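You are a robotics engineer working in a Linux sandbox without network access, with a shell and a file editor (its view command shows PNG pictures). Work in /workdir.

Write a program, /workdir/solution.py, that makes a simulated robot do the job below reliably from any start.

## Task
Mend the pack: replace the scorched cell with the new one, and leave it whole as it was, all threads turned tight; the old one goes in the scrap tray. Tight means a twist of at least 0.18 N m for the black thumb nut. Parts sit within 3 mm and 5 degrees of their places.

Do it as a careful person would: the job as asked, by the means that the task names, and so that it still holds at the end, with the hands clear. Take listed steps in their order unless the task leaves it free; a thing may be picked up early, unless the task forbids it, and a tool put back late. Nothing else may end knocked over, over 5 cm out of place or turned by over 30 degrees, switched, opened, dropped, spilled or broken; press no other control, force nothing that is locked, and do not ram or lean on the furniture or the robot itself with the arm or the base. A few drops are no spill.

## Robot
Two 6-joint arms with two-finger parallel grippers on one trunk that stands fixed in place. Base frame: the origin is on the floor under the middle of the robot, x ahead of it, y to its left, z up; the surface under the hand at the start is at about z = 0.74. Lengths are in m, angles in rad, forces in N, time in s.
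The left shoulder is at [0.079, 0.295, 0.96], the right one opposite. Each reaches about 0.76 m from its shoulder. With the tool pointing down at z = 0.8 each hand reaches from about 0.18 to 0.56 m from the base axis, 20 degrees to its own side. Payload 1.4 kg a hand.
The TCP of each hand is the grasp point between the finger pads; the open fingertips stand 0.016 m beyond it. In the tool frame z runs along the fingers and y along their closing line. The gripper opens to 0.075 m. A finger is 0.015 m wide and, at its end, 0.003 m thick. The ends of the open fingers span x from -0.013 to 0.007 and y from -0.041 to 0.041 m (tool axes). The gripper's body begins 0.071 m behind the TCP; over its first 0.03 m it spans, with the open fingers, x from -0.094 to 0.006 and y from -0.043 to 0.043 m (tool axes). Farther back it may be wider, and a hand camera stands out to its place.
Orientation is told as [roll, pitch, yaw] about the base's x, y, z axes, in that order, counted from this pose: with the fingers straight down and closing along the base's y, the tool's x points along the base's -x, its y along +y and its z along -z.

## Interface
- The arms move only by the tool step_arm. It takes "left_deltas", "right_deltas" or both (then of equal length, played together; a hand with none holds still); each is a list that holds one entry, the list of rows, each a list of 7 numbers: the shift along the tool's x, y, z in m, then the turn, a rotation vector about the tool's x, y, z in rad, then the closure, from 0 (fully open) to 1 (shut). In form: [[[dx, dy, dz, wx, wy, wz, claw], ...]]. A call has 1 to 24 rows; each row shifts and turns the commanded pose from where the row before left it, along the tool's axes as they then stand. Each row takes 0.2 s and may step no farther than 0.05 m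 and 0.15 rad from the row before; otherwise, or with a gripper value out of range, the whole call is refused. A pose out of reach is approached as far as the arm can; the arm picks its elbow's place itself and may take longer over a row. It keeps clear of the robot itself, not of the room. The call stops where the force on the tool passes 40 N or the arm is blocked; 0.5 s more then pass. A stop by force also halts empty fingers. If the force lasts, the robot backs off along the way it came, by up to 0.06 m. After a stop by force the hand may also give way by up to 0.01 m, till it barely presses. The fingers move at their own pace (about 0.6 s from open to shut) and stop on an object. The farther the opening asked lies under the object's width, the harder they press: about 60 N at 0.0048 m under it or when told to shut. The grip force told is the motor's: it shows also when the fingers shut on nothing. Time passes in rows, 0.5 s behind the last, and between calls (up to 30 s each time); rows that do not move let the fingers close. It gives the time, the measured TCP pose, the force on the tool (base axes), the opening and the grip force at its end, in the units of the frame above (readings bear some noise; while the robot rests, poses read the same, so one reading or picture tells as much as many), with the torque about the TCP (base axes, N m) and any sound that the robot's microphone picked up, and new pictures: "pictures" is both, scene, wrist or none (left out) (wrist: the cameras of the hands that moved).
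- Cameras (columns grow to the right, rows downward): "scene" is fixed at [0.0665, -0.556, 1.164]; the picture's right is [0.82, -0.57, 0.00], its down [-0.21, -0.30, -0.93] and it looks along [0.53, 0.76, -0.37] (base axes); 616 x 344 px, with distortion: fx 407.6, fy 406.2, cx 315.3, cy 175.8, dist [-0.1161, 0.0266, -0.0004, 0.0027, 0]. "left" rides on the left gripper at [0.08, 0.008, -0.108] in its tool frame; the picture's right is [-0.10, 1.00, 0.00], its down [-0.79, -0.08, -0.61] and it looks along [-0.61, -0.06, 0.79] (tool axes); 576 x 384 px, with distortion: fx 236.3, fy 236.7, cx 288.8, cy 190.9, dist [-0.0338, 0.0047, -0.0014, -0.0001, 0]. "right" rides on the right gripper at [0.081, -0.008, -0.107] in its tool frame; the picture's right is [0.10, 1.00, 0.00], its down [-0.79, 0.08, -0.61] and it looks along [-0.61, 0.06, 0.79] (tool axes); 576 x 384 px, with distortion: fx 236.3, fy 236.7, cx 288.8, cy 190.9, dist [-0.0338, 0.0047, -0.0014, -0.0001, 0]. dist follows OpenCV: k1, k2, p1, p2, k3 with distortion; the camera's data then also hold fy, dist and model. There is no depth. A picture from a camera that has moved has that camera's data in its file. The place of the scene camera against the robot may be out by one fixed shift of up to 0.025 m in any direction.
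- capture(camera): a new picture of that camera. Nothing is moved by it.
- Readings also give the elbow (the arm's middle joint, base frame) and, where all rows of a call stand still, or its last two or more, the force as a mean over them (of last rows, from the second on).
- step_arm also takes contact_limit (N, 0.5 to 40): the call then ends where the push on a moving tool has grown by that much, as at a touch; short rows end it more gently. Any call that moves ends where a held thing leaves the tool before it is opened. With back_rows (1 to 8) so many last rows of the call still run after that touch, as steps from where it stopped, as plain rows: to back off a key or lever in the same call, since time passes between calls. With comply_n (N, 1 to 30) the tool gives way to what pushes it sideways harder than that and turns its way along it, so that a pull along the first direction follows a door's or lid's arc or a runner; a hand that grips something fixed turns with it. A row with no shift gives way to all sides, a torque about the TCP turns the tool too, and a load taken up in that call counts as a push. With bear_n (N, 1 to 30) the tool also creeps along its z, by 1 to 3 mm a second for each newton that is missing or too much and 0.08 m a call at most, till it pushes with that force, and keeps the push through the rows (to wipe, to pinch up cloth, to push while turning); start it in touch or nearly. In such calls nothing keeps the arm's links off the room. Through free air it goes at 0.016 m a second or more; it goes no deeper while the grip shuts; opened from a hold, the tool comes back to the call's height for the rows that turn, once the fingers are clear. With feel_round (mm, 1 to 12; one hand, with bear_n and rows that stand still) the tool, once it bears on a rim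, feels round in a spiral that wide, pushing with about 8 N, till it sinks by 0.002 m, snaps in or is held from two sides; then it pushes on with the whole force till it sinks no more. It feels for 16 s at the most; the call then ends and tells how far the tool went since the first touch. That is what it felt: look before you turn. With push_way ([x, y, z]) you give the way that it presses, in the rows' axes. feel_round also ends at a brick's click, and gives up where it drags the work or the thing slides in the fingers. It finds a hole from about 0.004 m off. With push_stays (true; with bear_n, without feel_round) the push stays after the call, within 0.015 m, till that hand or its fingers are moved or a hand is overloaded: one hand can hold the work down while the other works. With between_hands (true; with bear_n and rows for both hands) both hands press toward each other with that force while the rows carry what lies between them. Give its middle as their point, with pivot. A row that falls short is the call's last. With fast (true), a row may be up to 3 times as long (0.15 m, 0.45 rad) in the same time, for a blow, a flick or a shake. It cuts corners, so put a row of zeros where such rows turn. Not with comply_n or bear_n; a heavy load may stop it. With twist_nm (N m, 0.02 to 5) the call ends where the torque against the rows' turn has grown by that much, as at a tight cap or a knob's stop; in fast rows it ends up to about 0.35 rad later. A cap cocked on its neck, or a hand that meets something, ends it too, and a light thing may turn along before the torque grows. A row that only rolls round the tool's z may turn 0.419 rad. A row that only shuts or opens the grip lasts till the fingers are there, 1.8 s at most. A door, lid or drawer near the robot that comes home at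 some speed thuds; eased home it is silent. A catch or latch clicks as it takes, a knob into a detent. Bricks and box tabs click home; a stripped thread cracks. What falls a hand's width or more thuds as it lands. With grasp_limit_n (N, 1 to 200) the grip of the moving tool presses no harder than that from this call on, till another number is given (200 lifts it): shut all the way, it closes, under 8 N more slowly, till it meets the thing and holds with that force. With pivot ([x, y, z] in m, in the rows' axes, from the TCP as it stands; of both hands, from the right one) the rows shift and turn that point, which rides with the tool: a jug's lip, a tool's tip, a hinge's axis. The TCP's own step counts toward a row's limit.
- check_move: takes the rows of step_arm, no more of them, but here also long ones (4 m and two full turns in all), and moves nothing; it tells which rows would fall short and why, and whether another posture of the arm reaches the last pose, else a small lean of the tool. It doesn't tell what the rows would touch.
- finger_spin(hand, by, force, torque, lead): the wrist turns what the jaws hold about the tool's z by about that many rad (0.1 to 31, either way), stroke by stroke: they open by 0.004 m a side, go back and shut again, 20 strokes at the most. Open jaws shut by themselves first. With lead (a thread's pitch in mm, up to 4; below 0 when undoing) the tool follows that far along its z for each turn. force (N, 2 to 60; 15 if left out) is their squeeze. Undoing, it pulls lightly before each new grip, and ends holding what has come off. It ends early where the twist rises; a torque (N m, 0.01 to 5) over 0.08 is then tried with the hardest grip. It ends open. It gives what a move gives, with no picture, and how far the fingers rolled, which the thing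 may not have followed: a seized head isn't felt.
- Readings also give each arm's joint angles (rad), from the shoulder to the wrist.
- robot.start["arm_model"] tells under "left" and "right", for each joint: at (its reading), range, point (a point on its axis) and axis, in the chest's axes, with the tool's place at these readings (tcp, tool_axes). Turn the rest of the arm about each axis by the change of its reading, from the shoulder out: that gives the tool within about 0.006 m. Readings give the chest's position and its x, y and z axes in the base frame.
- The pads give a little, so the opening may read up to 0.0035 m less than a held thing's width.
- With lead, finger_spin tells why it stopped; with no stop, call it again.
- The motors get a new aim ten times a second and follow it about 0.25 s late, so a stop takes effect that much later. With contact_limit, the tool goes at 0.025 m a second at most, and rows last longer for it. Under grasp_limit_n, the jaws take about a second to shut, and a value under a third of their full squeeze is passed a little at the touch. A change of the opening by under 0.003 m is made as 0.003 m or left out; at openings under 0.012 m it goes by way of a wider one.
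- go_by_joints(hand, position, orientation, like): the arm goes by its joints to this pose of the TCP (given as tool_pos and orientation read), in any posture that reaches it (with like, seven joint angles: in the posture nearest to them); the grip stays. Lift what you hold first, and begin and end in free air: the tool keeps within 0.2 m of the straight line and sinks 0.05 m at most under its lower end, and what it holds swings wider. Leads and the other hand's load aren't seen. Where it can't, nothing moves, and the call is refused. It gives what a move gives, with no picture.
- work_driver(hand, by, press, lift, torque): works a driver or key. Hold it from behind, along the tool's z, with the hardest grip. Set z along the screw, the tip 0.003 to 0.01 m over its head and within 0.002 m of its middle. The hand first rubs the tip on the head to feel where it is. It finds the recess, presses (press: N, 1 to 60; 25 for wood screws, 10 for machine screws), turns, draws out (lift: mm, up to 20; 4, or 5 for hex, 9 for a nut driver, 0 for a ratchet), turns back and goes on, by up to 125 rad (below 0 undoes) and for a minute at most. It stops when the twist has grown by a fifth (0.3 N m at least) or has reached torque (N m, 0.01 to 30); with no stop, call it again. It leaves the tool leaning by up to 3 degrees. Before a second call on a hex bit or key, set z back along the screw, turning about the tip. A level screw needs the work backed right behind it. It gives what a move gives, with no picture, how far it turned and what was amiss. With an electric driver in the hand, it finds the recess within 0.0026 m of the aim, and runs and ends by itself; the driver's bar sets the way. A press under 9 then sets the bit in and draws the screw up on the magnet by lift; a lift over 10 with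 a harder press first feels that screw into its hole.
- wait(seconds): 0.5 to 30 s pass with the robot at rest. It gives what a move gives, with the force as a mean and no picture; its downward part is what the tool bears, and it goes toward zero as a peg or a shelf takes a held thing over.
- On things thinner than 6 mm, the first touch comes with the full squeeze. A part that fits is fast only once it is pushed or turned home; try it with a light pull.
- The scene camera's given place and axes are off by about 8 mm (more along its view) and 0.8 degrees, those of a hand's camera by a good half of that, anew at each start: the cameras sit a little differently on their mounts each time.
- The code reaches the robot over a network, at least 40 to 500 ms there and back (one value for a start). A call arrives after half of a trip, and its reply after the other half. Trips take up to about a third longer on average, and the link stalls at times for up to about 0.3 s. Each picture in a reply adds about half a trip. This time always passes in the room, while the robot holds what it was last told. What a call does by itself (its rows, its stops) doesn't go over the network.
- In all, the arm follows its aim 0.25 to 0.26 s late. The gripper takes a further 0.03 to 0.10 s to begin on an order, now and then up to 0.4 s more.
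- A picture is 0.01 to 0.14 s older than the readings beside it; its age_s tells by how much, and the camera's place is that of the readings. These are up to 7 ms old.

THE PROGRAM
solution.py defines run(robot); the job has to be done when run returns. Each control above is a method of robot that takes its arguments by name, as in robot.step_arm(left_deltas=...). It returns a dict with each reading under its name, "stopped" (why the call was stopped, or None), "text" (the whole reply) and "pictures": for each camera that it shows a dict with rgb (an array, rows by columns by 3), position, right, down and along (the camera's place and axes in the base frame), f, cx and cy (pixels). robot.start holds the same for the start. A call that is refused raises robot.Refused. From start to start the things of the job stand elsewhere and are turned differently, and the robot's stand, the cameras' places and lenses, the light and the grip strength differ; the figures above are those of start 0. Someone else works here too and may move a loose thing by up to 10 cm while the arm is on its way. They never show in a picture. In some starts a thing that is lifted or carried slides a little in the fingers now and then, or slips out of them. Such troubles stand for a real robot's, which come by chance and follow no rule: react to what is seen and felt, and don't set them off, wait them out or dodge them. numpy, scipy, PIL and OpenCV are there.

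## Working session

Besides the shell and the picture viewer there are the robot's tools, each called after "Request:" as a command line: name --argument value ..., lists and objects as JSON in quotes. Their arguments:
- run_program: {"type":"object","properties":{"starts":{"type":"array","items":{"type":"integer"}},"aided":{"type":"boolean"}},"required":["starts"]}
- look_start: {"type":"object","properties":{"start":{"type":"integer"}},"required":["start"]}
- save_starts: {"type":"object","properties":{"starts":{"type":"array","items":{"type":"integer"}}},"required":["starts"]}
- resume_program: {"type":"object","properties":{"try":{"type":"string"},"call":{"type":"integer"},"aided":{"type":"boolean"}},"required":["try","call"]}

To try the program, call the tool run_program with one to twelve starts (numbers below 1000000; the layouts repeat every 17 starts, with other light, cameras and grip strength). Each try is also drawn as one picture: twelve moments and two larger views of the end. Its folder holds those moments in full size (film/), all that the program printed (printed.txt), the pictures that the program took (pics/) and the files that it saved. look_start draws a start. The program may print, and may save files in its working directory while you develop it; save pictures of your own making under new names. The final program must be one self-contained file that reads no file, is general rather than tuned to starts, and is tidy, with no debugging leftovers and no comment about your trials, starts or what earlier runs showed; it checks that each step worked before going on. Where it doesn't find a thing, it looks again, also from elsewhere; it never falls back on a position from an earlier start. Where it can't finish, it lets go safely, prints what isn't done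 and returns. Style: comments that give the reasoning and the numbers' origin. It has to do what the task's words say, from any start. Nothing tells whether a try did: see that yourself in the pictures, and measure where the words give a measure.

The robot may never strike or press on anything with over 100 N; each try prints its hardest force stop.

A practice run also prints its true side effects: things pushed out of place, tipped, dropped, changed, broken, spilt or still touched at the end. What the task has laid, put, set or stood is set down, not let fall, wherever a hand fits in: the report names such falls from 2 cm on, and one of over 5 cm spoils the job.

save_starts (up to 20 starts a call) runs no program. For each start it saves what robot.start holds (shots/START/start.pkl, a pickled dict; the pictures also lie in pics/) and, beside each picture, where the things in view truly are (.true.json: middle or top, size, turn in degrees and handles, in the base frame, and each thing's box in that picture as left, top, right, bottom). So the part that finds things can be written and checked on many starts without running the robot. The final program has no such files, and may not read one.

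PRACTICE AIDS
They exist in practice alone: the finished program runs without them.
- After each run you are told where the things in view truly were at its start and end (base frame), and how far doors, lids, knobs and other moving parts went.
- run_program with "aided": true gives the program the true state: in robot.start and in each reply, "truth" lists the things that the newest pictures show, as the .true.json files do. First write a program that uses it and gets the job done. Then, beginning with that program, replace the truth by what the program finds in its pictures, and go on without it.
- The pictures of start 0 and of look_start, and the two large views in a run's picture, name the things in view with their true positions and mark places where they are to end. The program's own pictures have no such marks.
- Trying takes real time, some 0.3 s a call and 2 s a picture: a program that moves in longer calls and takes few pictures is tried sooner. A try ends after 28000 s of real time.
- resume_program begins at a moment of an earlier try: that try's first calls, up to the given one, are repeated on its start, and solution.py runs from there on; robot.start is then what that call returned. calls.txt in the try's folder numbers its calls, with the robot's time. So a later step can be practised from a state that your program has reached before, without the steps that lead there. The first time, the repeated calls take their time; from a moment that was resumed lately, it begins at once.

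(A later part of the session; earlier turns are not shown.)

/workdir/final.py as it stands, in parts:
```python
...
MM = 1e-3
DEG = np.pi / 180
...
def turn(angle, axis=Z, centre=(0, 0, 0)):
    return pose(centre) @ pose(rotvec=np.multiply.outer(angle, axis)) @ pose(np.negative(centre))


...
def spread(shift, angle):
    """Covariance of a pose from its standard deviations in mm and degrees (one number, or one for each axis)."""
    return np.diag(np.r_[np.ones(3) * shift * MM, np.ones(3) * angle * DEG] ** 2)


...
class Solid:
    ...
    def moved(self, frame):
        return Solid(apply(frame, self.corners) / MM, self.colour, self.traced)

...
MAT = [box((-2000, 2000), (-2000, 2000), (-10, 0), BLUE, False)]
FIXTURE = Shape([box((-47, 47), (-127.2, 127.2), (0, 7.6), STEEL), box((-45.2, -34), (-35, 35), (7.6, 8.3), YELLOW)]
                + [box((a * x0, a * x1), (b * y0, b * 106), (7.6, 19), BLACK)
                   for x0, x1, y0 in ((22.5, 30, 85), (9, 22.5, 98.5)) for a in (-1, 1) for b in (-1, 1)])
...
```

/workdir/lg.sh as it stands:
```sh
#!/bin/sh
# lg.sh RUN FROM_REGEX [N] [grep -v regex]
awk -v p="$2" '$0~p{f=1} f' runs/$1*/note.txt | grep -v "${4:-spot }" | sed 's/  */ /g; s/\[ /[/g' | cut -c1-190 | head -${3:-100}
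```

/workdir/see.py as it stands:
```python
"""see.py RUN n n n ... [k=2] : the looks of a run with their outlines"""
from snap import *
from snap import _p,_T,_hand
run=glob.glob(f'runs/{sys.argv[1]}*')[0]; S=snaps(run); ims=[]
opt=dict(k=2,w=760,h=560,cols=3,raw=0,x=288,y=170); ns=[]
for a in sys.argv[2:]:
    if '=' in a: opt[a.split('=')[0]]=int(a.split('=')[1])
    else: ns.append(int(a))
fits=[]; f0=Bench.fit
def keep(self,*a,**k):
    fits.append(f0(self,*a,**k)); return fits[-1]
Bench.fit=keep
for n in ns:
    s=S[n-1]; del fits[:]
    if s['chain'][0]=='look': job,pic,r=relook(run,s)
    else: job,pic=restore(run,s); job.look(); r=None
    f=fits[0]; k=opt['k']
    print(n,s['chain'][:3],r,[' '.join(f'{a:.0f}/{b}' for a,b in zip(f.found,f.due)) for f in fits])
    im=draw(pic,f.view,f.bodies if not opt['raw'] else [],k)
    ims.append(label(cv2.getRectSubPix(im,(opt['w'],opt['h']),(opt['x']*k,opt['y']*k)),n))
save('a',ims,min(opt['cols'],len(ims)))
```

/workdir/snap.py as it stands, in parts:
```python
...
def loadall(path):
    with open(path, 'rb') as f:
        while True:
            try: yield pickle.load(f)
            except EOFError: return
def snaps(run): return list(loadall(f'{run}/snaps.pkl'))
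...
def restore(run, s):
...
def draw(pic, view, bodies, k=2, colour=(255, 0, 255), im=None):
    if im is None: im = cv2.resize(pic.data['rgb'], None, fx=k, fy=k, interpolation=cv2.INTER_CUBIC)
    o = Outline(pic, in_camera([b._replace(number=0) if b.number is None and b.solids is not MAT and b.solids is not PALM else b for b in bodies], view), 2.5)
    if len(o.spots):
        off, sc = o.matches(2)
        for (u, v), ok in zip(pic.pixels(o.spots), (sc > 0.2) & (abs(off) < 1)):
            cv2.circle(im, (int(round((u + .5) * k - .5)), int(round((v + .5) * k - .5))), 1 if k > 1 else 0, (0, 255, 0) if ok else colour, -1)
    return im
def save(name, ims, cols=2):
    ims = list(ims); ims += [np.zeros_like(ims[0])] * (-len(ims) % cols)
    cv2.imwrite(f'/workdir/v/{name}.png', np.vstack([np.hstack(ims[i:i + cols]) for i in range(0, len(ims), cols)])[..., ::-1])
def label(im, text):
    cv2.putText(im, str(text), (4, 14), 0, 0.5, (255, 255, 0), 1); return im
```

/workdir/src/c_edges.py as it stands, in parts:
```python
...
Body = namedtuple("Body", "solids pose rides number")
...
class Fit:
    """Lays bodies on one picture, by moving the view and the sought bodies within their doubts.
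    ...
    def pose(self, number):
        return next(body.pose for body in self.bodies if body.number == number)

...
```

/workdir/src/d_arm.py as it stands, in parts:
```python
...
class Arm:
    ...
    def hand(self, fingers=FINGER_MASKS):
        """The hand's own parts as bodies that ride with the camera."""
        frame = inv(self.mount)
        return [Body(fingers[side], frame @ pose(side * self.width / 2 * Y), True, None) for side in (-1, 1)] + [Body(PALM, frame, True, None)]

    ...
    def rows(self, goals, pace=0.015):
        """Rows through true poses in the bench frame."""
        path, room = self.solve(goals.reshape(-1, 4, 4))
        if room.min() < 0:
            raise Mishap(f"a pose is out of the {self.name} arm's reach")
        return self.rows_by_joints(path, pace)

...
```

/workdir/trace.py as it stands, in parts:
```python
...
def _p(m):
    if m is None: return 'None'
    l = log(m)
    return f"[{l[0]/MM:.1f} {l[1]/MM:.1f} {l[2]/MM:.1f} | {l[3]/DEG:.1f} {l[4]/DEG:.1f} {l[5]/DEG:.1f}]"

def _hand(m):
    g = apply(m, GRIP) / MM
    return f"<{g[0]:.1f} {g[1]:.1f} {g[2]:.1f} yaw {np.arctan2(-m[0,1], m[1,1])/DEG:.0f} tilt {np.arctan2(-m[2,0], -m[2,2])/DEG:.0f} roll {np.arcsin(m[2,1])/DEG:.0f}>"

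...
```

```bash
cd /workdir && export OMP_NUM_THREADS=1 OPENBLAS_NUM_THREADS=1 && ./lg.sh 023_start31 'look#77' 12 'XX' | cut -c1-150; ./lg.sh 023_start31 'persist.screw on the right' 2000 'best_goal\|-> \[\| fit \| \. \|lower\|-> \|nut_height(' | grep -A9 -B3 'doesn.t show\|slipped' | head -50 | cut -c1-170;  python3 see.py 023_start31 77 78 85 89 k=2 w=600 h=440 cols=2 y=130
```

```text
 817.7 c426 look#77 left <-174.8 190.9 15.1 yaw -70 tilt 25 roll 0> contact strip True [-175.9 191.0 -0.2 | -0.0 -0.7 20.0]
 818.9 c427 . l 1 <-176.7 190.8 13.2 yaw -70 tilt 25 roll 1> lag [-0.5 -0. -0.6] w 37.1 F [2.7 0. -0.5] Tz 0.07
 821.2 c428 . l 1 <-175.0 190.0 13.2 yaw -70 tilt 25 roll 1> lag [1.2 -0.8 -0.5] w 17.4 F [0.6 -0.3 0.3] Tz -0.05
 822.3 c429 . l 2 <-174.4 189.2 20.1 yaw -70 tilt 25 roll 1> lag [0.7 -0.9 -0.5] w 18.2 F [-0.2 1.8 -1.4] Tz -0.06
 823.4 c430 . l 2 <-173.8 190.1 27.6 yaw -70 tilt 25 roll 1> lag [1.3 0.1 -0.6] w 17.3 F [-1.9 -1.5 0.1] Tz -0.01
 824.3 c431 fit 60/81 185/258 53/96 view [0. -0.1 -0.3] [0. 0.1 -0.1]
 824.3 c431 fit 60/81 245/250 53/96 view [0. -0.1 -0.3] [0. 0.1 -0.1]
 824.3 c431 look#78 left <-174.4 189.9 28.1 yaw -70 tilt 25 roll 1> HELD [-174.8 191.5 7.9 | 0.2 -1.8 19.4] slid [0.0 -0.0 0.0 | -0.0 0.0 -0.0]
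 824.3 c431 best_goal(contact strip, Goals(1))
 824.3 c431 -> [0.0 0.0 77.0 | 0.0 0.0 0.0]
 824.3 c431 -> [0.0 0.0 77.0 | 0.0 0.0 0.0]
 824.3 c431 insert(contact strip, [0.0 0.0 77.0 | 0.0 0.0 0.0])
1040.8 c590 look#116 left <-2.7 -87.9 135.6 yaw -30 tilt 24 roll -0>
1045.4 c592 look#117 left <0.2 -87.5 136.4 yaw 60 tilt 25 roll -0>
1048.7 c595 look#118 left <-0.3 -88.2 116.3 yaw 60 tilt 25 roll 0> right nut False [0.0 -87.0 101.5 | 0.0 0.0 0.0]
1048.7 c595 !! nut_height: Mishap the right nut doesn't show on its stud
1048.7 c595 !! screw_on: Mishap the right nut doesn't show on its stud
1050.2 c596 recover(right nut)
1050.2 c596 find(right nut)
1052.0 c598 look#119 left <-0.4 -88.2 116.4 yaw 60 tilt 25 roll 0>
1052.0 c598 spot right nut 0.40 [10.4 -88.4 103.7 | -0.3 1.2 0.0] cpu 1.2
1052.0 c598 screw_on(right nut)
1052.0 c598 start_nut(right nut)
1052.0 c598 fetch(right nut, Goals(1))
1052.0 c598 pick(right nut, <0.0 0.0 13.5 yaw 15 tilt 25 roll 0>)
1058.3 c601 look#120 left <9.7 -88.4 145.0 yaw 16 tilt 24 roll 0> right nut True [12.3 -86.6 101.9 | 0.0 0.2 0.0]
1060.5 c603 look#121 left <10.9 -86.2 142.0 yaw 15 tilt 25 roll 0> right nut True [12.1 -87.0 101.5 | -0.1 0.3 0.0]
1062.9 c605 look#122 left <12.0 -86.6 117.8 yaw 15 tilt 25 roll -0> right nut True [12.2 -86.9 101.7 | -0.0 0.2 0.0]
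1069.5 c609 STOP stopped in row 2 (left hand): the held thing left the tool; the commanded pose is now the measured one
1069.5 c609 !! pick: Mishap the right nut slipped out of the fingers
1069.5 c609 !! fetch: Mishap the right nut slipped out of the fingers
1069.5 c609 !! start_nut: Mishap the right nut slipped out of the fingers
1069.5 c609 !! screw_on: Mishap the right nut slipped out of the fingers
1070.8 c610 recover(right nut)
1070.8 c610 find(right nut)
1072.6 c612 look#123 left <16.5 -83.4 121.5 yaw 15 tilt 26 roll 1>
1072.6 c612 spot right nut 0.59 [0.3 -87.5 101.3 | 0.1 -0.7 0.0] cpu 0.9
1072.6 c612 screw_on(right nut)
1072.6 c612 plan_strokes(right nut)
1079.7 c614 look#124 left <2.1 -87.3 140.1 yaw -120 tilt 25 roll 0>
1084.1 c616 look#125 left <0.1 -86.0 135.6 yaw -30 tilt 25 roll -0>
1088.4 c618 look#126 left <1.2 -88.4 138.6 yaw 60 tilt 25 roll -0>
77 ['look', '_looked', 'watch'] True ['25/26 278/290 71/102']
78 ['look', '_looked', 'pick'] False ['60/81 185/258 53/96', '60/81 245/250 53/96']
85 ['look', '_looked', 'visit'] False ['416/476 131/174']
89 ['look', '_looked', 'pick'] False ['198/285 231/254 176/216']
```

View /workdir/v/a.png

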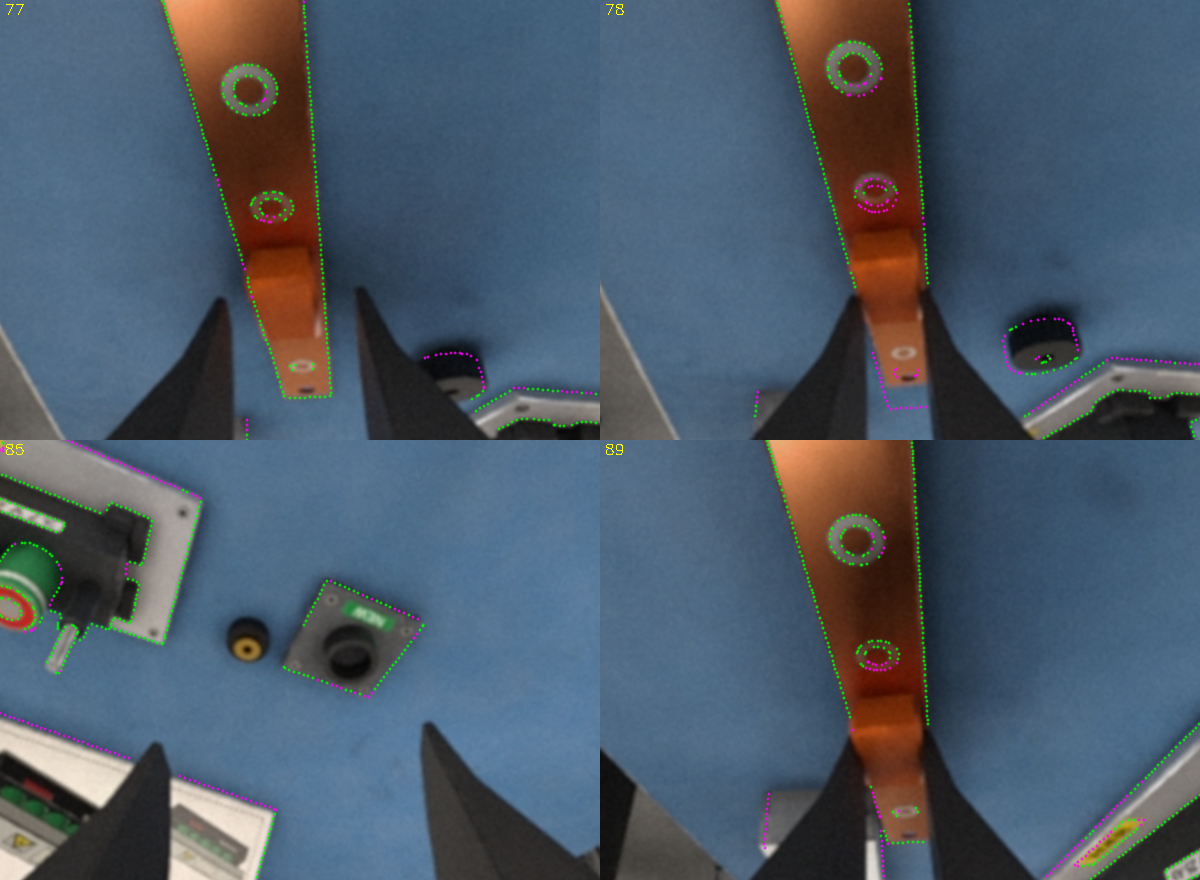

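```bash
cd /workdir && export OMP_NUM_THREADS=1 OPENBLAS_NUM_THREADS=1 && ./lg.sh 023_start31 'look#112' 26 'XX' | cut -c1-150;  python3 see.py 023_start31 114 115 117 121 k=2 w=600 h=440 cols=2 y=110
```

```text
1013.7 c572 look#112 left <-1.4 -87.0 122.1 yaw 0 tilt 25 roll 0> HELD [-0.7 -86.8 107.7 | 0.1 0.3 -45.1] slid [0.1 0.2 0.2 | -0.3 0.3 -0.0]
1015.2 c573 . l 2 <-1.1 -86.8 121.0 yaw 0 tilt 25 roll 0> lag [0.8 0.3 0.8] w 26.4 F [1.6 -0.9 1. ] Tz 0.02
1016.1 c574 . l 1 <-1.7 -86.9 119.4 yaw 0 tilt 26 roll -0> lag [0.1 0.3 -0.7] w 26.4 F [3.9 -3.6 2.6] Tz -0.01
1016.1 c574 lower([-1.1 -87.0 101.8 | 0.0 0.0 -45.0], array(7,))
1017.0 c575 . l 1 <-1.9 -87.1 118.9 yaw -0 tilt 26 roll -0> lag [-0. 0. 0.3] w 26.4 F [3.7 -2.7 0. ] Tz -0.04
1017.8 c576 . l 1 <-2.1 -87.1 118.7 yaw 0 tilt 26 roll -0> lag [-0.2 0. 1.6] w 26.4 F [-3. 2.4 -0.4] Tz 0.0
1018.7 c577 . l 1 <-2.1 -86.7 117.8 yaw 0 tilt 26 roll -0> lag [-0.2 0.4 2.1] w 26.4 F [-1.6 1.4 0.1] Tz -0.05
1019.6 c578 . l 1 <-2.1 -86.7 116.0 yaw 0 tilt 26 roll -0> lag [-0.2 0.4 1.8] w 26.4 F [-2.4 2.1 2.6] Tz -0.04
1020.4 c579 . l 1 <-2.3 -87.5 116.0 yaw 0 tilt 26 roll 0> lag [-0.4 -0.4 3.3] w 26.4 F [-2.8 2.4 4.2] Tz -0.01
1021.3 c580 . l 1 <-2.2 -87.2 115.8 yaw 0 tilt 26 roll 0> lag [-0.3 -0.1 4.6] w 26.4 F [-0.3 -0.7 7.5] Tz -0.02
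1022.2 c581 . l 1 <-1.9 -86.9 115.8 yaw 0 tilt 26 roll 0> lag [-0.1 0.1 2.8] w 26.4 F [-0.1 -0.6 6.9] Tz -0.01
1022.2 c581 -> False
1023.1 c582 fit 316/342 41/41 116/118 244/244 view [0. -0.7 0.2] [0.1 0.1 0. ]
1023.1 c582 look#113 left <-1.8 -87.3 116.6 yaw 0 tilt 26 roll -0> HELD [-1.1 -87.2 102.2 | 0.1 0.1 -45.0] slid [0.1 0.2 0.2 | -0.3 0.3 -0.0]
1023.1 c582 -> None cpu 2.3
1031.1 c584 . l 31 <2.8 -87.1 116.4 yaw -128 tilt 26 roll -0> lag [2.6 -0.8 2.7] w 26.4 F [-18.3 8. 1.9] Tz -0.13
1032.1 c585 . l 1 <1.8 -86.7 115.0 yaw -129 tilt 26 roll -0> lag [1.6 -0.5 1.3] w 48.3 F [-4.5 1.9 -0.4] Tz 0.05
1032.1 c585 nut_height(right nut)
1033.0 c586 fit 16/69 64/64 60/83 258/264 view [0.9 0.8 1.1] [-0. -0.1 0.1]
1033.0 c586 look#114 left <2.2 -85.3 114.9 yaw -129 tilt 26 roll -0> right nut True [0.3 -87.2 101.8 | -0.0 0.1 0.0]
1033.0 c586 -> 0.1018
1033.0 c586 -> None cpu 4.6
1033.0 c586 plan_strokes(right nut)
1033.0 c586 -> Strokes(left tilt 25 -120..60)
1035.6 c587 . l 5 <2.2 -85.6 138.9 yaw -120 tilt 25 roll 0> lag [2. 1.8 1.4] w 48.3 F [7.4 -3.6 0.9] Tz -0.03
1036.5 c588 fit 3/88 54/66 12/203 view [0.4 -0. -0.2] [-0.1 0. 0.1]
114 ['look', '_looked', 'nut_height'] True ['16/69 64/64 60/83 258/264']
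115 ['look', '_looked', 'reach_nut'] False ['3/88 54/66 12/203']
117 ['look', '_looked', 'reach_nut'] False ['58/163 232/246 8/149']
121 ['look', '_looked', 'watch'] True ['78/275 53/68 160/162 110/287']
```

View /workdir/v/a.png

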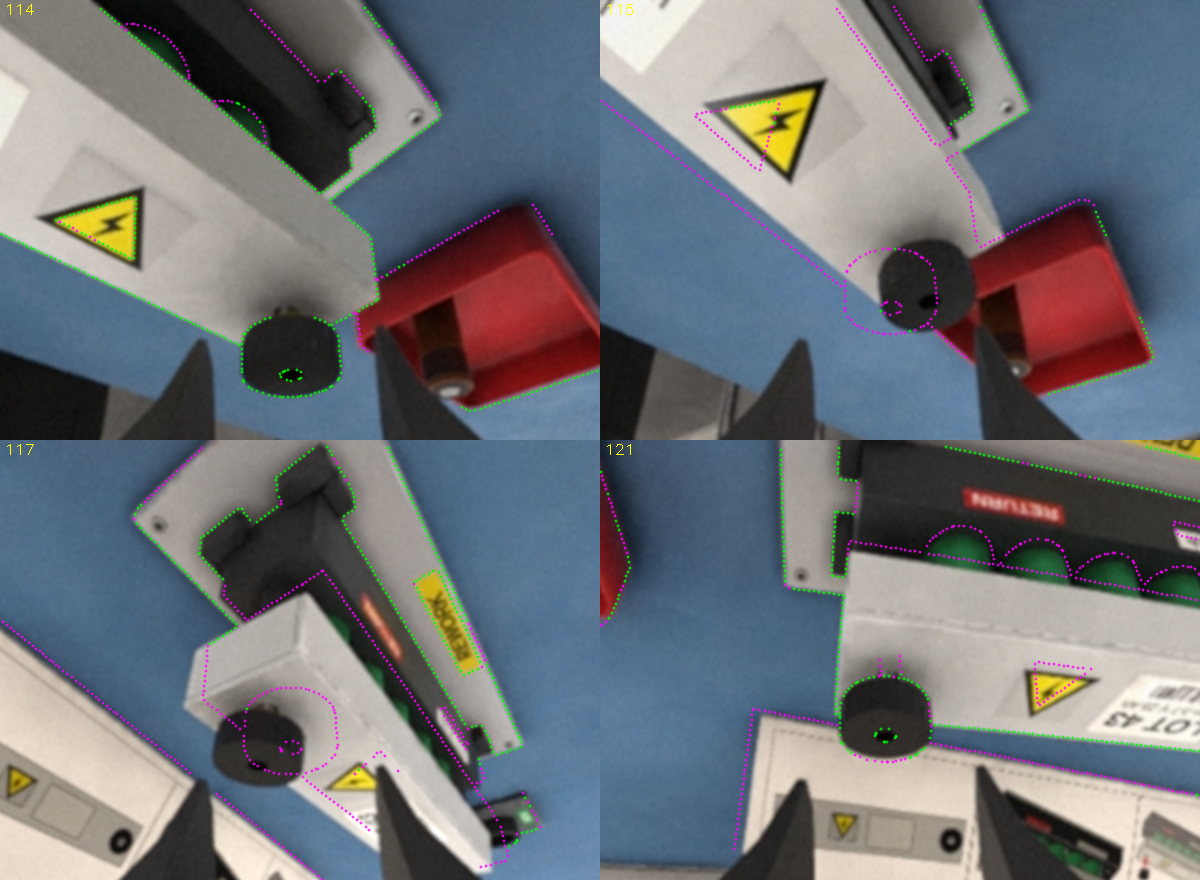

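```bash
cd /workdir && export OMP_NUM_THREADS=1 OPENBLAS_NUM_THREADS=1 && cat > tp.py <<'E'
"""tp.py RUN first last [rows] : readings from the tape"""
from snap import *
np.set_printoptions(precision=4,suppress=True)
run=glob.glob(f'runs/{sys.argv[1]}*')[0]; a,b=map(int,sys.argv[2:4])
for i,x in enumerate(loadall(run+'/tape.pkl')):
    if i>b: break
    if i>=a:
        h='left' if 'left_deltas' in x[1] else 'right'; r=x[2]; rows=np.array(x[1][h+'_deltas'][0])
        print(i,h[0],len(rows),'t',r['clock'],r[h+'_joint angles'],r[h+'_tool_pos'],r[h+'_force'],r[h+'_torque'],[l for l in r['text'].split('\n') if not l.startswith(('left','right','clock','chest')) or 'reach' in l][:3])
        if len(sys.argv)>4 and len(rows)<9 and abs(rows[:,:6]).max()>0: print(rows)
        for t in r.get('truth') or []:
            if t['name'] in ('five-cell pack base','pack cover') or 'nut' in t['name']: print('     ',t['name'],t['centre'])
E
python3 tp.py 023_start31 582 588 1 | cut -c1-260
```

```text
582 l 1 t 1023.1 [0.562, 0.641, 0.0, 1.438, 0.613, 1.805, 0.52] [0.4847, 0.0525, 0.8717] [-0.3, 0.5, 5.9] [0.04, 0.17, 0.01] []
583 l 24 t 1029.0 [0.442, 0.939, 0.0, 0.894, 1.283, 1.122, -1.649] [0.4934, 0.0586, 0.8679] [-7.6, 3.1, -0.4] [-0.03, -0.09, 0.04] []
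584 l 7 t 1031.1 [0.445, 1.028, 0.0, 0.73, 1.431, 1.131, -1.812] [0.4947, 0.0568, 0.8676] [-18.3, 8.0, 1.9] [-0.39, -0.73, -0.13] []
[[ 0.      0.0001  0.0001  0.017   0.      0.0348  1.    ]
 [ 0.      0.0001  0.0001  0.0167  0.      0.0343  1.    ]
 [ 0.      0.0001  0.0001  0.0159  0.      0.0326  1.    ]
 [ 0.      0.0001  0.0001  0.0151 -0.      0.0311  1.    ]
 [ 0.      0.0001  0.0001  0.0151 -0.      0.0311  1.    ]
 [ 0.      0.      0.      0.      0.      0.      1.    ]
 [ 0.      0.      0.      0.      0.      0.      1.    ]]
585 l 1 t 1032.1 [0.447, 1.023, 0.0, 0.744, 1.429, 1.134, -1.84] [0.4937, 0.0571, 0.8662] [-4.5, 1.9, -0.4] [-0.03, 0.0, 0.05] []
586 l 1 t 1033.0 [0.447, 1.023, 0.0, 0.744, 1.429, 1.134, -1.84] [0.4937, 0.0571, 0.8663] [-3.8, 1.8, -0.9] [-0.02, 0.01, 0.04] []
587 l 5 t 1035.6 [0.45, 0.935, 0.0, 0.805, 1.37, 1.138, -1.663] [0.4933, 0.0574, 0.8909] [7.4, -3.6, 0.9] [0.05, -0.02, -0.03] []
[[-0.0047  0.0013 -0.011  -0.0047  0.0007 -0.0038  0.36  ]
 [-0.0047  0.0013 -0.011  -0.0047  0.0007 -0.0038  0.36  ]
 [ 0.      0.      0.      0.      0.      0.      0.36  ]
 [-0.0012  0.0001  0.0001 -0.034   0.0061 -0.0693  0.36  ]
 [-0.0016 -0.0009  0.0004 -0.0365  0.003  -0.0725  0.36  ]]
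588 l 1 t 1036.5 [0.45, 0.935, 0.0, 0.81, 1.37, 1.138, -1.663] [0.4922, 0.0576, 0.8896] [6.5, -2.7, 0.9] [-0.01, 0.0, -0.05] []
```

```bash
cd /workdir && export OMP_NUM_THREADS=1 OPENBLAS_NUM_THREADS=1 && cat > tru.py <<'E'
"""tru.py RUN n n n: truth at looks"""
from snap import *
run=glob.glob(f'runs/{sys.argv[1]}*')[0]; S=snaps(run)
for n in map(int,sys.argv[2:]):
    print(n,'; '.join(f"{t['name'][:12]} {np.round(np.array(t.get('centre',t.get('top',0)))*1000,1).tolist()}" for t in S[n-1]['truth'] or [] if 'green' not in t['name'] and 'scrap' not in t['name']))
E
python3 tru.py 023_start31 113 114 115 116 124; python3 see.py 023_start31 114 114 k=3 w=800 h=600 cols=2 y=100 x=288 raw=1 >/dev/null; python3 - <<'E'
import cv2,numpy as np
im=cv2.imread('/workdir/v/a.png')[:,:800]; cv2.imwrite('/workdir/v/a.png',(255*(im/255.)**0.55).astype(np.uint8))
E
```

```text
113 
114 
115 
116 
124 
```

View /workdir/v/a.png

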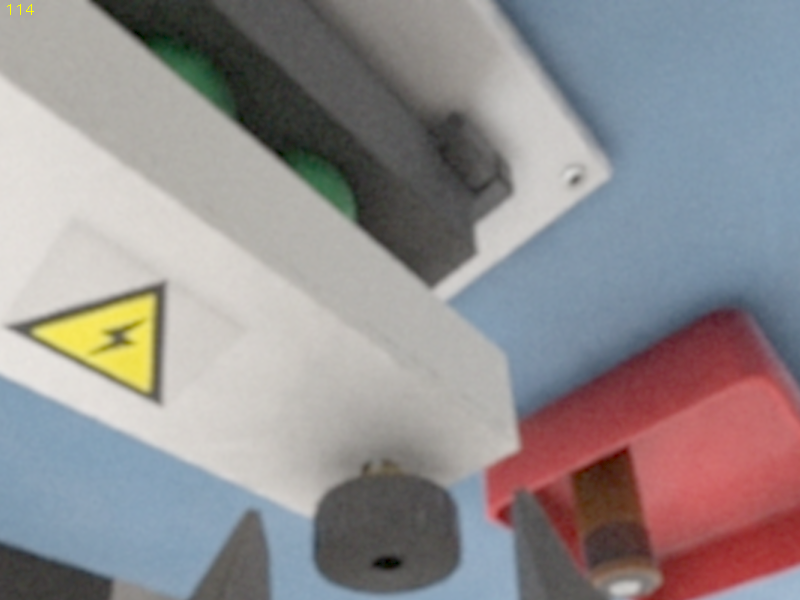

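```bash
cd /workdir && export OMP_NUM_THREADS=1 OPENBLAS_NUM_THREADS=1 && cat > t20.py <<'E'
from snap import *
from snap import _p,_hand
run=glob.glob(f'runs/{sys.argv[1]}*')[0]; S=snaps(run); ims=[]
for n in map(int,sys.argv[2:]):
    job,pic=restore(run,S[n-1]); arm=job.arm
    view,doubt,_=arm.view()
    pack=[so.moved(t.pose) for t in job.things if t.seated and t is not job.fixture for so in t.shape.solids]
    bodies=[Body(FIXTURE.solids,pose(),False,0),Body(pack,pose(),False,1)]+arm.hand()+[Body(MAT,pose(),False,None)]
    best=None
    for a in (0,4,-4,8):
        b=[bodies[0],bodies[1]._replace(pose=turn(a*DEG,Y,(0,0,.01)))]+bodies[2:]
        f=Fit(pic,view,b,[doubt,spread((1.5,1,2),(1,3,0.5))])
        if best is None or f.found.sum()>best.found.sum(): best=f
    f=best; print(n,_hand(arm.tool),f.found,f.due,'view',f.shift[:3]/MM,f.shift[3:6]/DEG,'pack',_p(f.pose(1)))
    ims.append(label(cv2.getRectSubPix(draw(pic,f.view,f.bodies,2),(600,440),(576,220)),n))
save('a',ims,2)
E
python3 t20.py 023_start31 113 114 115 116
```

```text
113 <-2.0 -87.0 115.8 yaw 0 tilt 26 roll 0> [116. 493.] [117 604] view [ 0.1 -0.6 -0.3] [ 0.2 -0.   0.1] pack [0.4 0.6 -0.6 | -0.0 0.5 0.1]
114 <1.8 -86.7 115.1 yaw -129 tilt 26 roll -0> [ 60. 292.] [ 86 361] view [0.6 0.3 1.4] [-0.1 -0.1  0.1] pack [-3.0 -1.2 -0.4 | -0.1 1.5 -0.1]
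115 <1.0 -85.4 137.7 yaw -120 tilt 25 roll 0> [ 54. 226.] [ 65 308] view [0.5 0.7 0.4] [-0.1 -0.   0.1] pack [-1.9 -0.5 3.5 | -0.1 7.7 -0.4]
116 <-2.7 -87.9 135.6 yaw -30 tilt 24 roll -0> [ 81. 374.] [ 83 399] view [-1.   0.1 -0. ] [ 0.  -0.2 -0. ] pack [-1.1 -0.2 2.9 | -0.1 7.1 -0.7]
```

View /workdir/v/a.png

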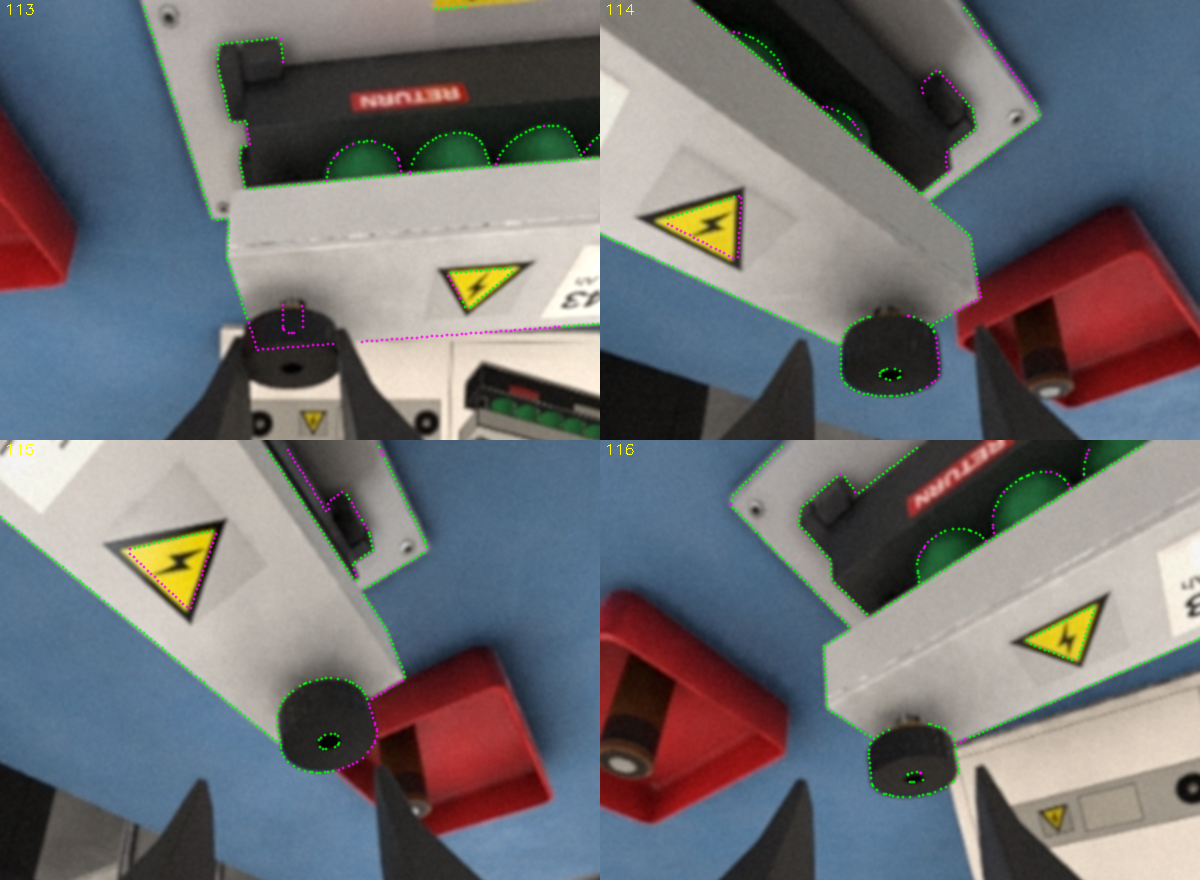

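```bash
cd /workdir; wc -l src/*.py; cat src/g_job.py
```

```text
   94 src/a_head.py
  186 src/b_model.py
  365 src/c_edges.py
  236 src/d_arm.py
  334 src/e_bench.py
  269 src/f_hands.py
  273 src/g_job.py
 1757 total
# ---------------------------------------------------------------- the job

PITCH = 1 * MM
NUT_FREE = NUT_SEAT + 5.8 * MM  # a nut leaves its thread here, still 2.5 mm down over the stud's tip
# The tilted hand turns a nut about the upright, between the yaws `low` and `high`, and goes back with open jaws.
Strokes = namedtuple("Strokes", "arm tilt low high")


class Job(Handler):
    """The steps of the job. Each goes by the state that it finds, so that it can be taken up again at any point."""

    old_cell = None

    def plan_strokes(self, nut):
        """The arm and tilt with the longest stroke at this nut."""
        yaws, relief, plans = np.arange(-200, 201, 5) * DEG, self.relief(nut), []
        for arm in self.arms:
            for tilt in np.arange(20, 46, 5) * DEG:
                hands = tool_pose(apply(nut.seat, NUT.grip * Z), yaws, tilt)
                fine = self.room(arm, NUT, hands, relief, up([0, 16 * MM])) > 0.08
                ends = np.flatnonzero(np.diff(np.r_[0, fine, 0])).reshape(-1, 2)
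                for first, last in ends:
                    span = min(yaws[last - 1] - yaws[first], 180 * DEG)
                    middle = (yaws[last - 1] + yaws[first]) / 2
                    merit = span - 1.5 * abs(tilt - 25 * DEG) - 20 * DEG * (arm is not self.arm)
                    plans.append((merit, Strokes(arm, tilt, middle - span / 2, middle + span / 2)))
        plans = [plan for plan in plans if plan[1].high - plan[1].low > 30 * DEG]
        if not plans:
            raise Unfinished(f"neither arm can turn the {nut.name}")
        return max(plans, key=lambda plan: plan[0])[1]

    @staticmethod
    def at_nut(nut, strokes, yaw, rise=0):
        """The hand round the nut at this yaw, raised by `rise`."""
        return up(nut.floor - NUT_SEAT + rise) @ tool_pose(apply(nut.seat, NUT.grip * Z), yaw, strokes.tilt)

    def on_stud(self, nut, height):
        """Notes that the nut is on its stud. There it may be on the thread, and is never just carried off."""
        nut.holder, nut.seated, self.arm.held = None, True, None
        nut.floor = float(np.clip(height, NUT_SEAT, NUT_FREE))
        nut.pose = up(nut.floor - NUT_SEAT) @ nut.seat

    def nut_height(self, nut):
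        """Looks at a nut on its stud and returns its height as seen."""
        if not self.look(nut, 0.4, 0):
            raise Mishap(f"the {nut.name} doesn't show on its stud")
        height = nut.pose[2, 3]
        self.on_stud(nut, nut.floor)
        return height

    def reach_nut(self, nut, strokes, first, other):
        """Brings the open jaws round the nut at the yaw `first`, with looks over the whole stroke from `other`."""
        if strokes.arm is not self.arm:
            self.use(strokes.arm)
        for yaw in (other, (first + other) / 2, first):
            self.travel(self.at_nut(nut, strokes, yaw))
            self.look()
        self.arm.play(self.arm.pause(1, NUT.opening))
        self.arm.move(self.at_nut(nut, strokes, first))

    def stroke(self, nut, strokes, start, end, **options):
        """Shuts the jaws on the nut and turns it, following its thread. Returns whether a twist stopped it."""
        arm = self.arm
        arm.wound[:] = 0
        arm.settle(self.at_nut(nut, strokes, start), [GRIP], 1 * MM)
        arm.play(arm.pause(1, 0), grasp_limit_n=NUT.force)
        if abs(arm.width - NUT.width) > 4 * MM:
            arm.play(arm.pause(1, NUT.opening))
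            raise Mishap(f"the fingers missed the {nut.name}")
        yaws = np.linspace(start, end, 25)
        rises = np.clip(nut.floor + (yaws - start) / TURN * PITCH, NUT_SEAT, NUT_FREE) - nut.floor
        stopped = arm.play(arm.rows(self.at_nut(nut, strokes, yaws, rises), 0.01), **options)
        self.on_stud(nut, nut.floor + (self.yaw(start) - start) / TURN * PITCH)
        return stopped

    def yaw(self, near):
        """The hand's yaw, within half a turn of `near`."""
        jaws = self.arm.tool[:3, 1]
        return near + (np.arctan2(-jaws[0], jaws[1]) - near + np.pi) % TURN - np.pi

    def go_back(self, nut, strokes, start):
        """Opens the jaws and takes them round the nut to the start of the next stroke."""
        arm = self.arm
        yaws = np.linspace(np.clip(self.yaw((strokes.low + strokes.high) / 2), strokes.low, strokes.high), start, 25)
        arm.play(arm.pause(3, NUT.opening) + arm.rows(self.at_nut(nut, strokes, yaws)))

    def unscrew(self, nut):
        """Turns the nut off its thread, and ends holding it."""
        strokes = self.plan_strokes(nut)
        span = strokes.high - strokes.low
        self.reach_nut(nut, strokes, strokes.low, strokes.high)
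        # The last stroke straddles the thread's end, so that the nut isn't let go once it is free.
        turning = max((NUT_FREE + 0.2 * MM - nut.floor) / PITCH * TURN - span / 2, 0)
        count = int(np.ceil(turning / span))
        for index, sweep in enumerate([turning / max(count, 1)] * count + [span] * int(np.ceil(3 * TURN / span))):
            if index % 4 == 0 or index >= count - 1:
                self.nut_height(nut)
            self.stroke(nut, strokes, strokes.low, strokes.low + sweep)
            if index >= count and self.lift_off(nut):
                return
            self.go_back(nut, strokes, strokes.low)
        raise Unfinished(f"the {nut.name} doesn't come off")

    def lift_off(self, nut):
        """Raises the gripped nut a little. If the pack comes along, it is still on its thread and is put back."""
        arm, start = self.arm, self.arm.tool
        self.rise(start, 7 * MM)
        picture = arm.picture()
        self.hold(nut, start)
        # The pack's end may have risen with it, so this view is left loose and isn't learnt from.
        doubt = nut.doubt(inv(nut.pose) @ pose(GRIP), spread((1.5, 0.5, 1.5), 1))
        fit = self.fit(picture, {nut: (nut.pose, doubt)}, unsteady=spread(1.5, 1))
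        if fit.shows(1) and (inv(fit.view) @ fit.pose(1))[2, 3] > NUT_FREE + 2 * MM:
            self.rise(up(7 * MM) @ start, NUT.draw - 5 * MM)
            self.look()
            return True
        self.on_stud(nut, NUT_FREE)
        arm.move(start, 0.005)
        return False

    def start_nut(self, nut):
        """Puts the nut on its stud and turns it onto the thread before it is let go."""
        stud, tip = nut.seat[:3, 3], up(NUT_FREE - NUT_SEAT) @ nut.seat
        goal = self.fetch(nut, Goals(tip[None], 0, np.vstack([up([0, NUT.draw]), turn(np.array([-45, -90]) * DEG, Z, stud)])))
        arm = self.arm
        self.insert(nut, goal)
        hands = up(-1.5 * MM) @ turn(np.arange(0, -181, -5) * DEG, Z, stud) @ goal @ inv(nut.pose)
        self.on_stud(nut, NUT_FREE - 0.3 * MM)
        hands = hands[np.logical_and.accumulate(arm.solve(hands)[1] > 0.05)]
        arm.play((arm.rows(hands, 0.008) if len(hands) else []) + arm.pause(2))
        arm.play(arm.pause(1, NUT.opening))
        self.nut_height(nut)

    def screw_on(self, nut):
        """Runs the nut down and turns it tight."""
        if not nut.seated:
            self.start_nut(nut)
        strokes = self.plan_strokes(nut)
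        span = strokes.high - strokes.low
        self.reach_nut(nut, strokes, strokes.high, strokes.low)
        for index in range(int(9 * TURN / span)):
            if index % 4 == 0:
                seen = self.nut_height(nut)
                if abs(seen - nut.floor) > 1 * MM:
                    self.on_stud(nut, seen)
            if self.stroke(nut, strokes, strokes.high, strokes.low, twist_nm=0.3) and self.is_tight(nut, strokes):
                self.arm.play(self.arm.pause(1, NUT.opening))
                if self.nut_height(nut) < NUT_SEAT + 1.2 * MM:
                    return self.on_stud(nut, NUT_SEAT)
                self.unscrew(nut)
                raise Mishap(f"the {nut.name} jammed above the cover")
            self.go_back(nut, strokes, strokes.high)
        raise Unfinished(f"the {nut.name} doesn't get tight")

    def is_tight(self, nut, strokes):
        """Turns the gripped nut on by small steps, and tells whether the twist at rest gets to 0.38 N m.

        That is the 0.18 asked for and 0.2 for the joints' friction in the reading. The jaws slip at about 0.55.
        """
        arm = self.arm
        yaw = self.yaw((strokes.low + strokes.high) / 2)
        for yaw in np.arange(yaw - 3 * DEG, max(yaw - 30 * DEG, strokes.low - 4 * DEG), -4 * DEG):
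            arm.play(arm.rows(self.at_nut(nut, strokes, yaw)) + arm.pause(3))
            if arm.twist > 0.38:
                return True
        return False

    def put_aside(self, part):
        """Stands a part upright on the mat."""
        if part.holder or part.seated or part.floor > 1 * MM or part.pose[2, 2] < 0.9:
            yaws = np.array([0] if part.shape.is_round else [0, -20, 20]) * DEG
            self.set_down(part, self.fetch(part, self.clearings(part, part.shape.rests[0], yaws, 20, 30 * MM)))

    def take_off(self, part):
        if part.shape is NUT and part.seated:
            self.unscrew(part)
        self.put_aside(part)

    def find_scorched(self):
        """Tells the scorched cell from the others by its colours."""
        for lookout in ((-60, 0, 150, 0, 25), (-60, 40, 150, -30, 25), (-70, -40, 170, 20, 15)):
            self.visit(lookout)
            odds = np.array([self.sight.agreement(SCORCHED_CELL, cell.pose) - self.sight.agreement(GOOD_CELL, cell.pose) for cell in self.cells])
            if (odds > 0).sum() == 1:
                cell = self.old_cell = self.cells[odds.argmax()]
                cell.name, cell.shape, self.new_cell.seat = "scorched cell", SCORCHED_CELL, cell.seat
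                return
        raise Mishap("no one cell looks scorched")

    def in_tray(self, cell):
        return not cell.holder and (np.abs(apply(inv(self.tray.pose), cell.middle)) < np.array([45, 65, 45]) * MM).all()

    def scrap(self):
        """Stands the scorched cell in the scrap tray."""
        cell = self.old_cell
        if not self.in_tray(cell):
            spots = np.array([(x, y, 4) for x in (-20, 0, 20) for y in (-40, -20, 0, 20, 40)]) * MM
            places = pose(apply(self.tray.shape.laid(self.tray.pose, 0), spots))
            self.set_down(cell, self.fetch(cell, Goals(places, -norm(spots, axis=1), up([0, 45 * MM]))), into=self.tray)
        if not self.in_tray(cell):
            raise Mishap("the scorched cell isn't in the tray")
        self.things.remove(cell)

    def is_home(self, part):
        """Whether the part lies in its seat: within 3 mm of it, the play that it has there, and fully down."""
        points = np.vstack([part.shape.keys, part.shape.middle])
        off = apply(part.pose, points) - apply(part.seat, points)
        return norm(off[:, :2], axis=1).max() < 3 * MM and np.abs(off[:, 2]).max() < 1.5 * MM

    def put_back(self, part):
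        """Brings a cell, the strip or the cover into its seat."""
        if part.holder or not self.is_home(part):
            self.insert(part, self.fetch(part, Goals(part.seat[None], 0, up([0, part.shape.draw]))))
            self.let_go(part.seat[2, 3])
        if not self.is_home(part):
            raise Mishap(f"the {part.name} isn't down in its seat")
        part.pose, part.seated = part.shape.laid(part.pose, part.seat[2, 3]), True

    def recover(self, thing):
        """Finds a missing thing. Nothing can lie this near its seat but in it, or for a nut on its stud."""
        self.find(thing)
        off = None if thing.seat is None else thing.middle - apply(thing.seat, thing.shape.middle)
        thing.seated = off is not None and norm(off[:2]) < 8 * MM and abs(off[2]) < 7.5 * MM and thing.pose[2, 2] > 0.9
        if thing.seated and thing.shape is NUT:
            self.on_stud(thing, thing.pose[2, 3])
        elif thing.seated:
            thing.pose, thing.floor = thing.seat, thing.seat[2, 3]

    def steps(self):
        """The job in its order: what is to be done, the method that does it, and the part for that."""
        return [("look over the bench", self.survey), ("stand the new cell up", self.put_aside, self.new_cell),
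                *((f"take off the {part.name}", self.take_off, part) for part in (*self.nuts, self.cover, self.strip)),
                ("find the scorched cell", self.find_scorched), ("put the scorched cell in the tray", self.scrap),
                *((f"put in the {part.name}", self.put_back, part) for part in (self.new_cell, self.strip, self.cover)),
                *((f"screw on the {nut.name}", self.screw_on, nut) for nut in self.nuts[::-1]),
                ("make sure that the first nut is still tight", self.screw_on, self.nuts[1])]

    def persist(self, what, step, *parts):
        """Does a step of the job, taking it up again after a mishap, once all things are found again."""
        for _ in range(8):
            try:
                for thing in self.lost() if self.sight else []:
                    self.recover(thing)
                return step(*parts)
            except Mishap as mishap:
                print(f"While trying to {what}: {mishap}.")
                if not self.arm.held:
                    self.arm.play(self.arm.pause(1, max(self.arm.width, NUT.opening)))
        raise Unfinished("it went wrong eight times")

    def retire(self):
        """Puts down what is still held, and takes the hands away."""
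        if self.arm.held:
            self.shed(self.arm.held)
        for arm in sorted(self.arms, key=lambda arm: arm is not self.arm):
            self.route(arm, arm.home)


def run(robot):
    job = Job(robot)
    steps = job.steps()
    try:
        while steps:
            job.persist(*steps[0])
            del steps[0]
        print("The pack is mended.")
    except Unfinished as reason:
        print(f"Stopped, as {reason}. Not done: {'; '.join(step[0] for step in steps)}.")
    for _ in range(3):
        try:
            return job.retire()
        except Mishap as mishap:
            print(f"While taking the hands away: {mishap}.")
```

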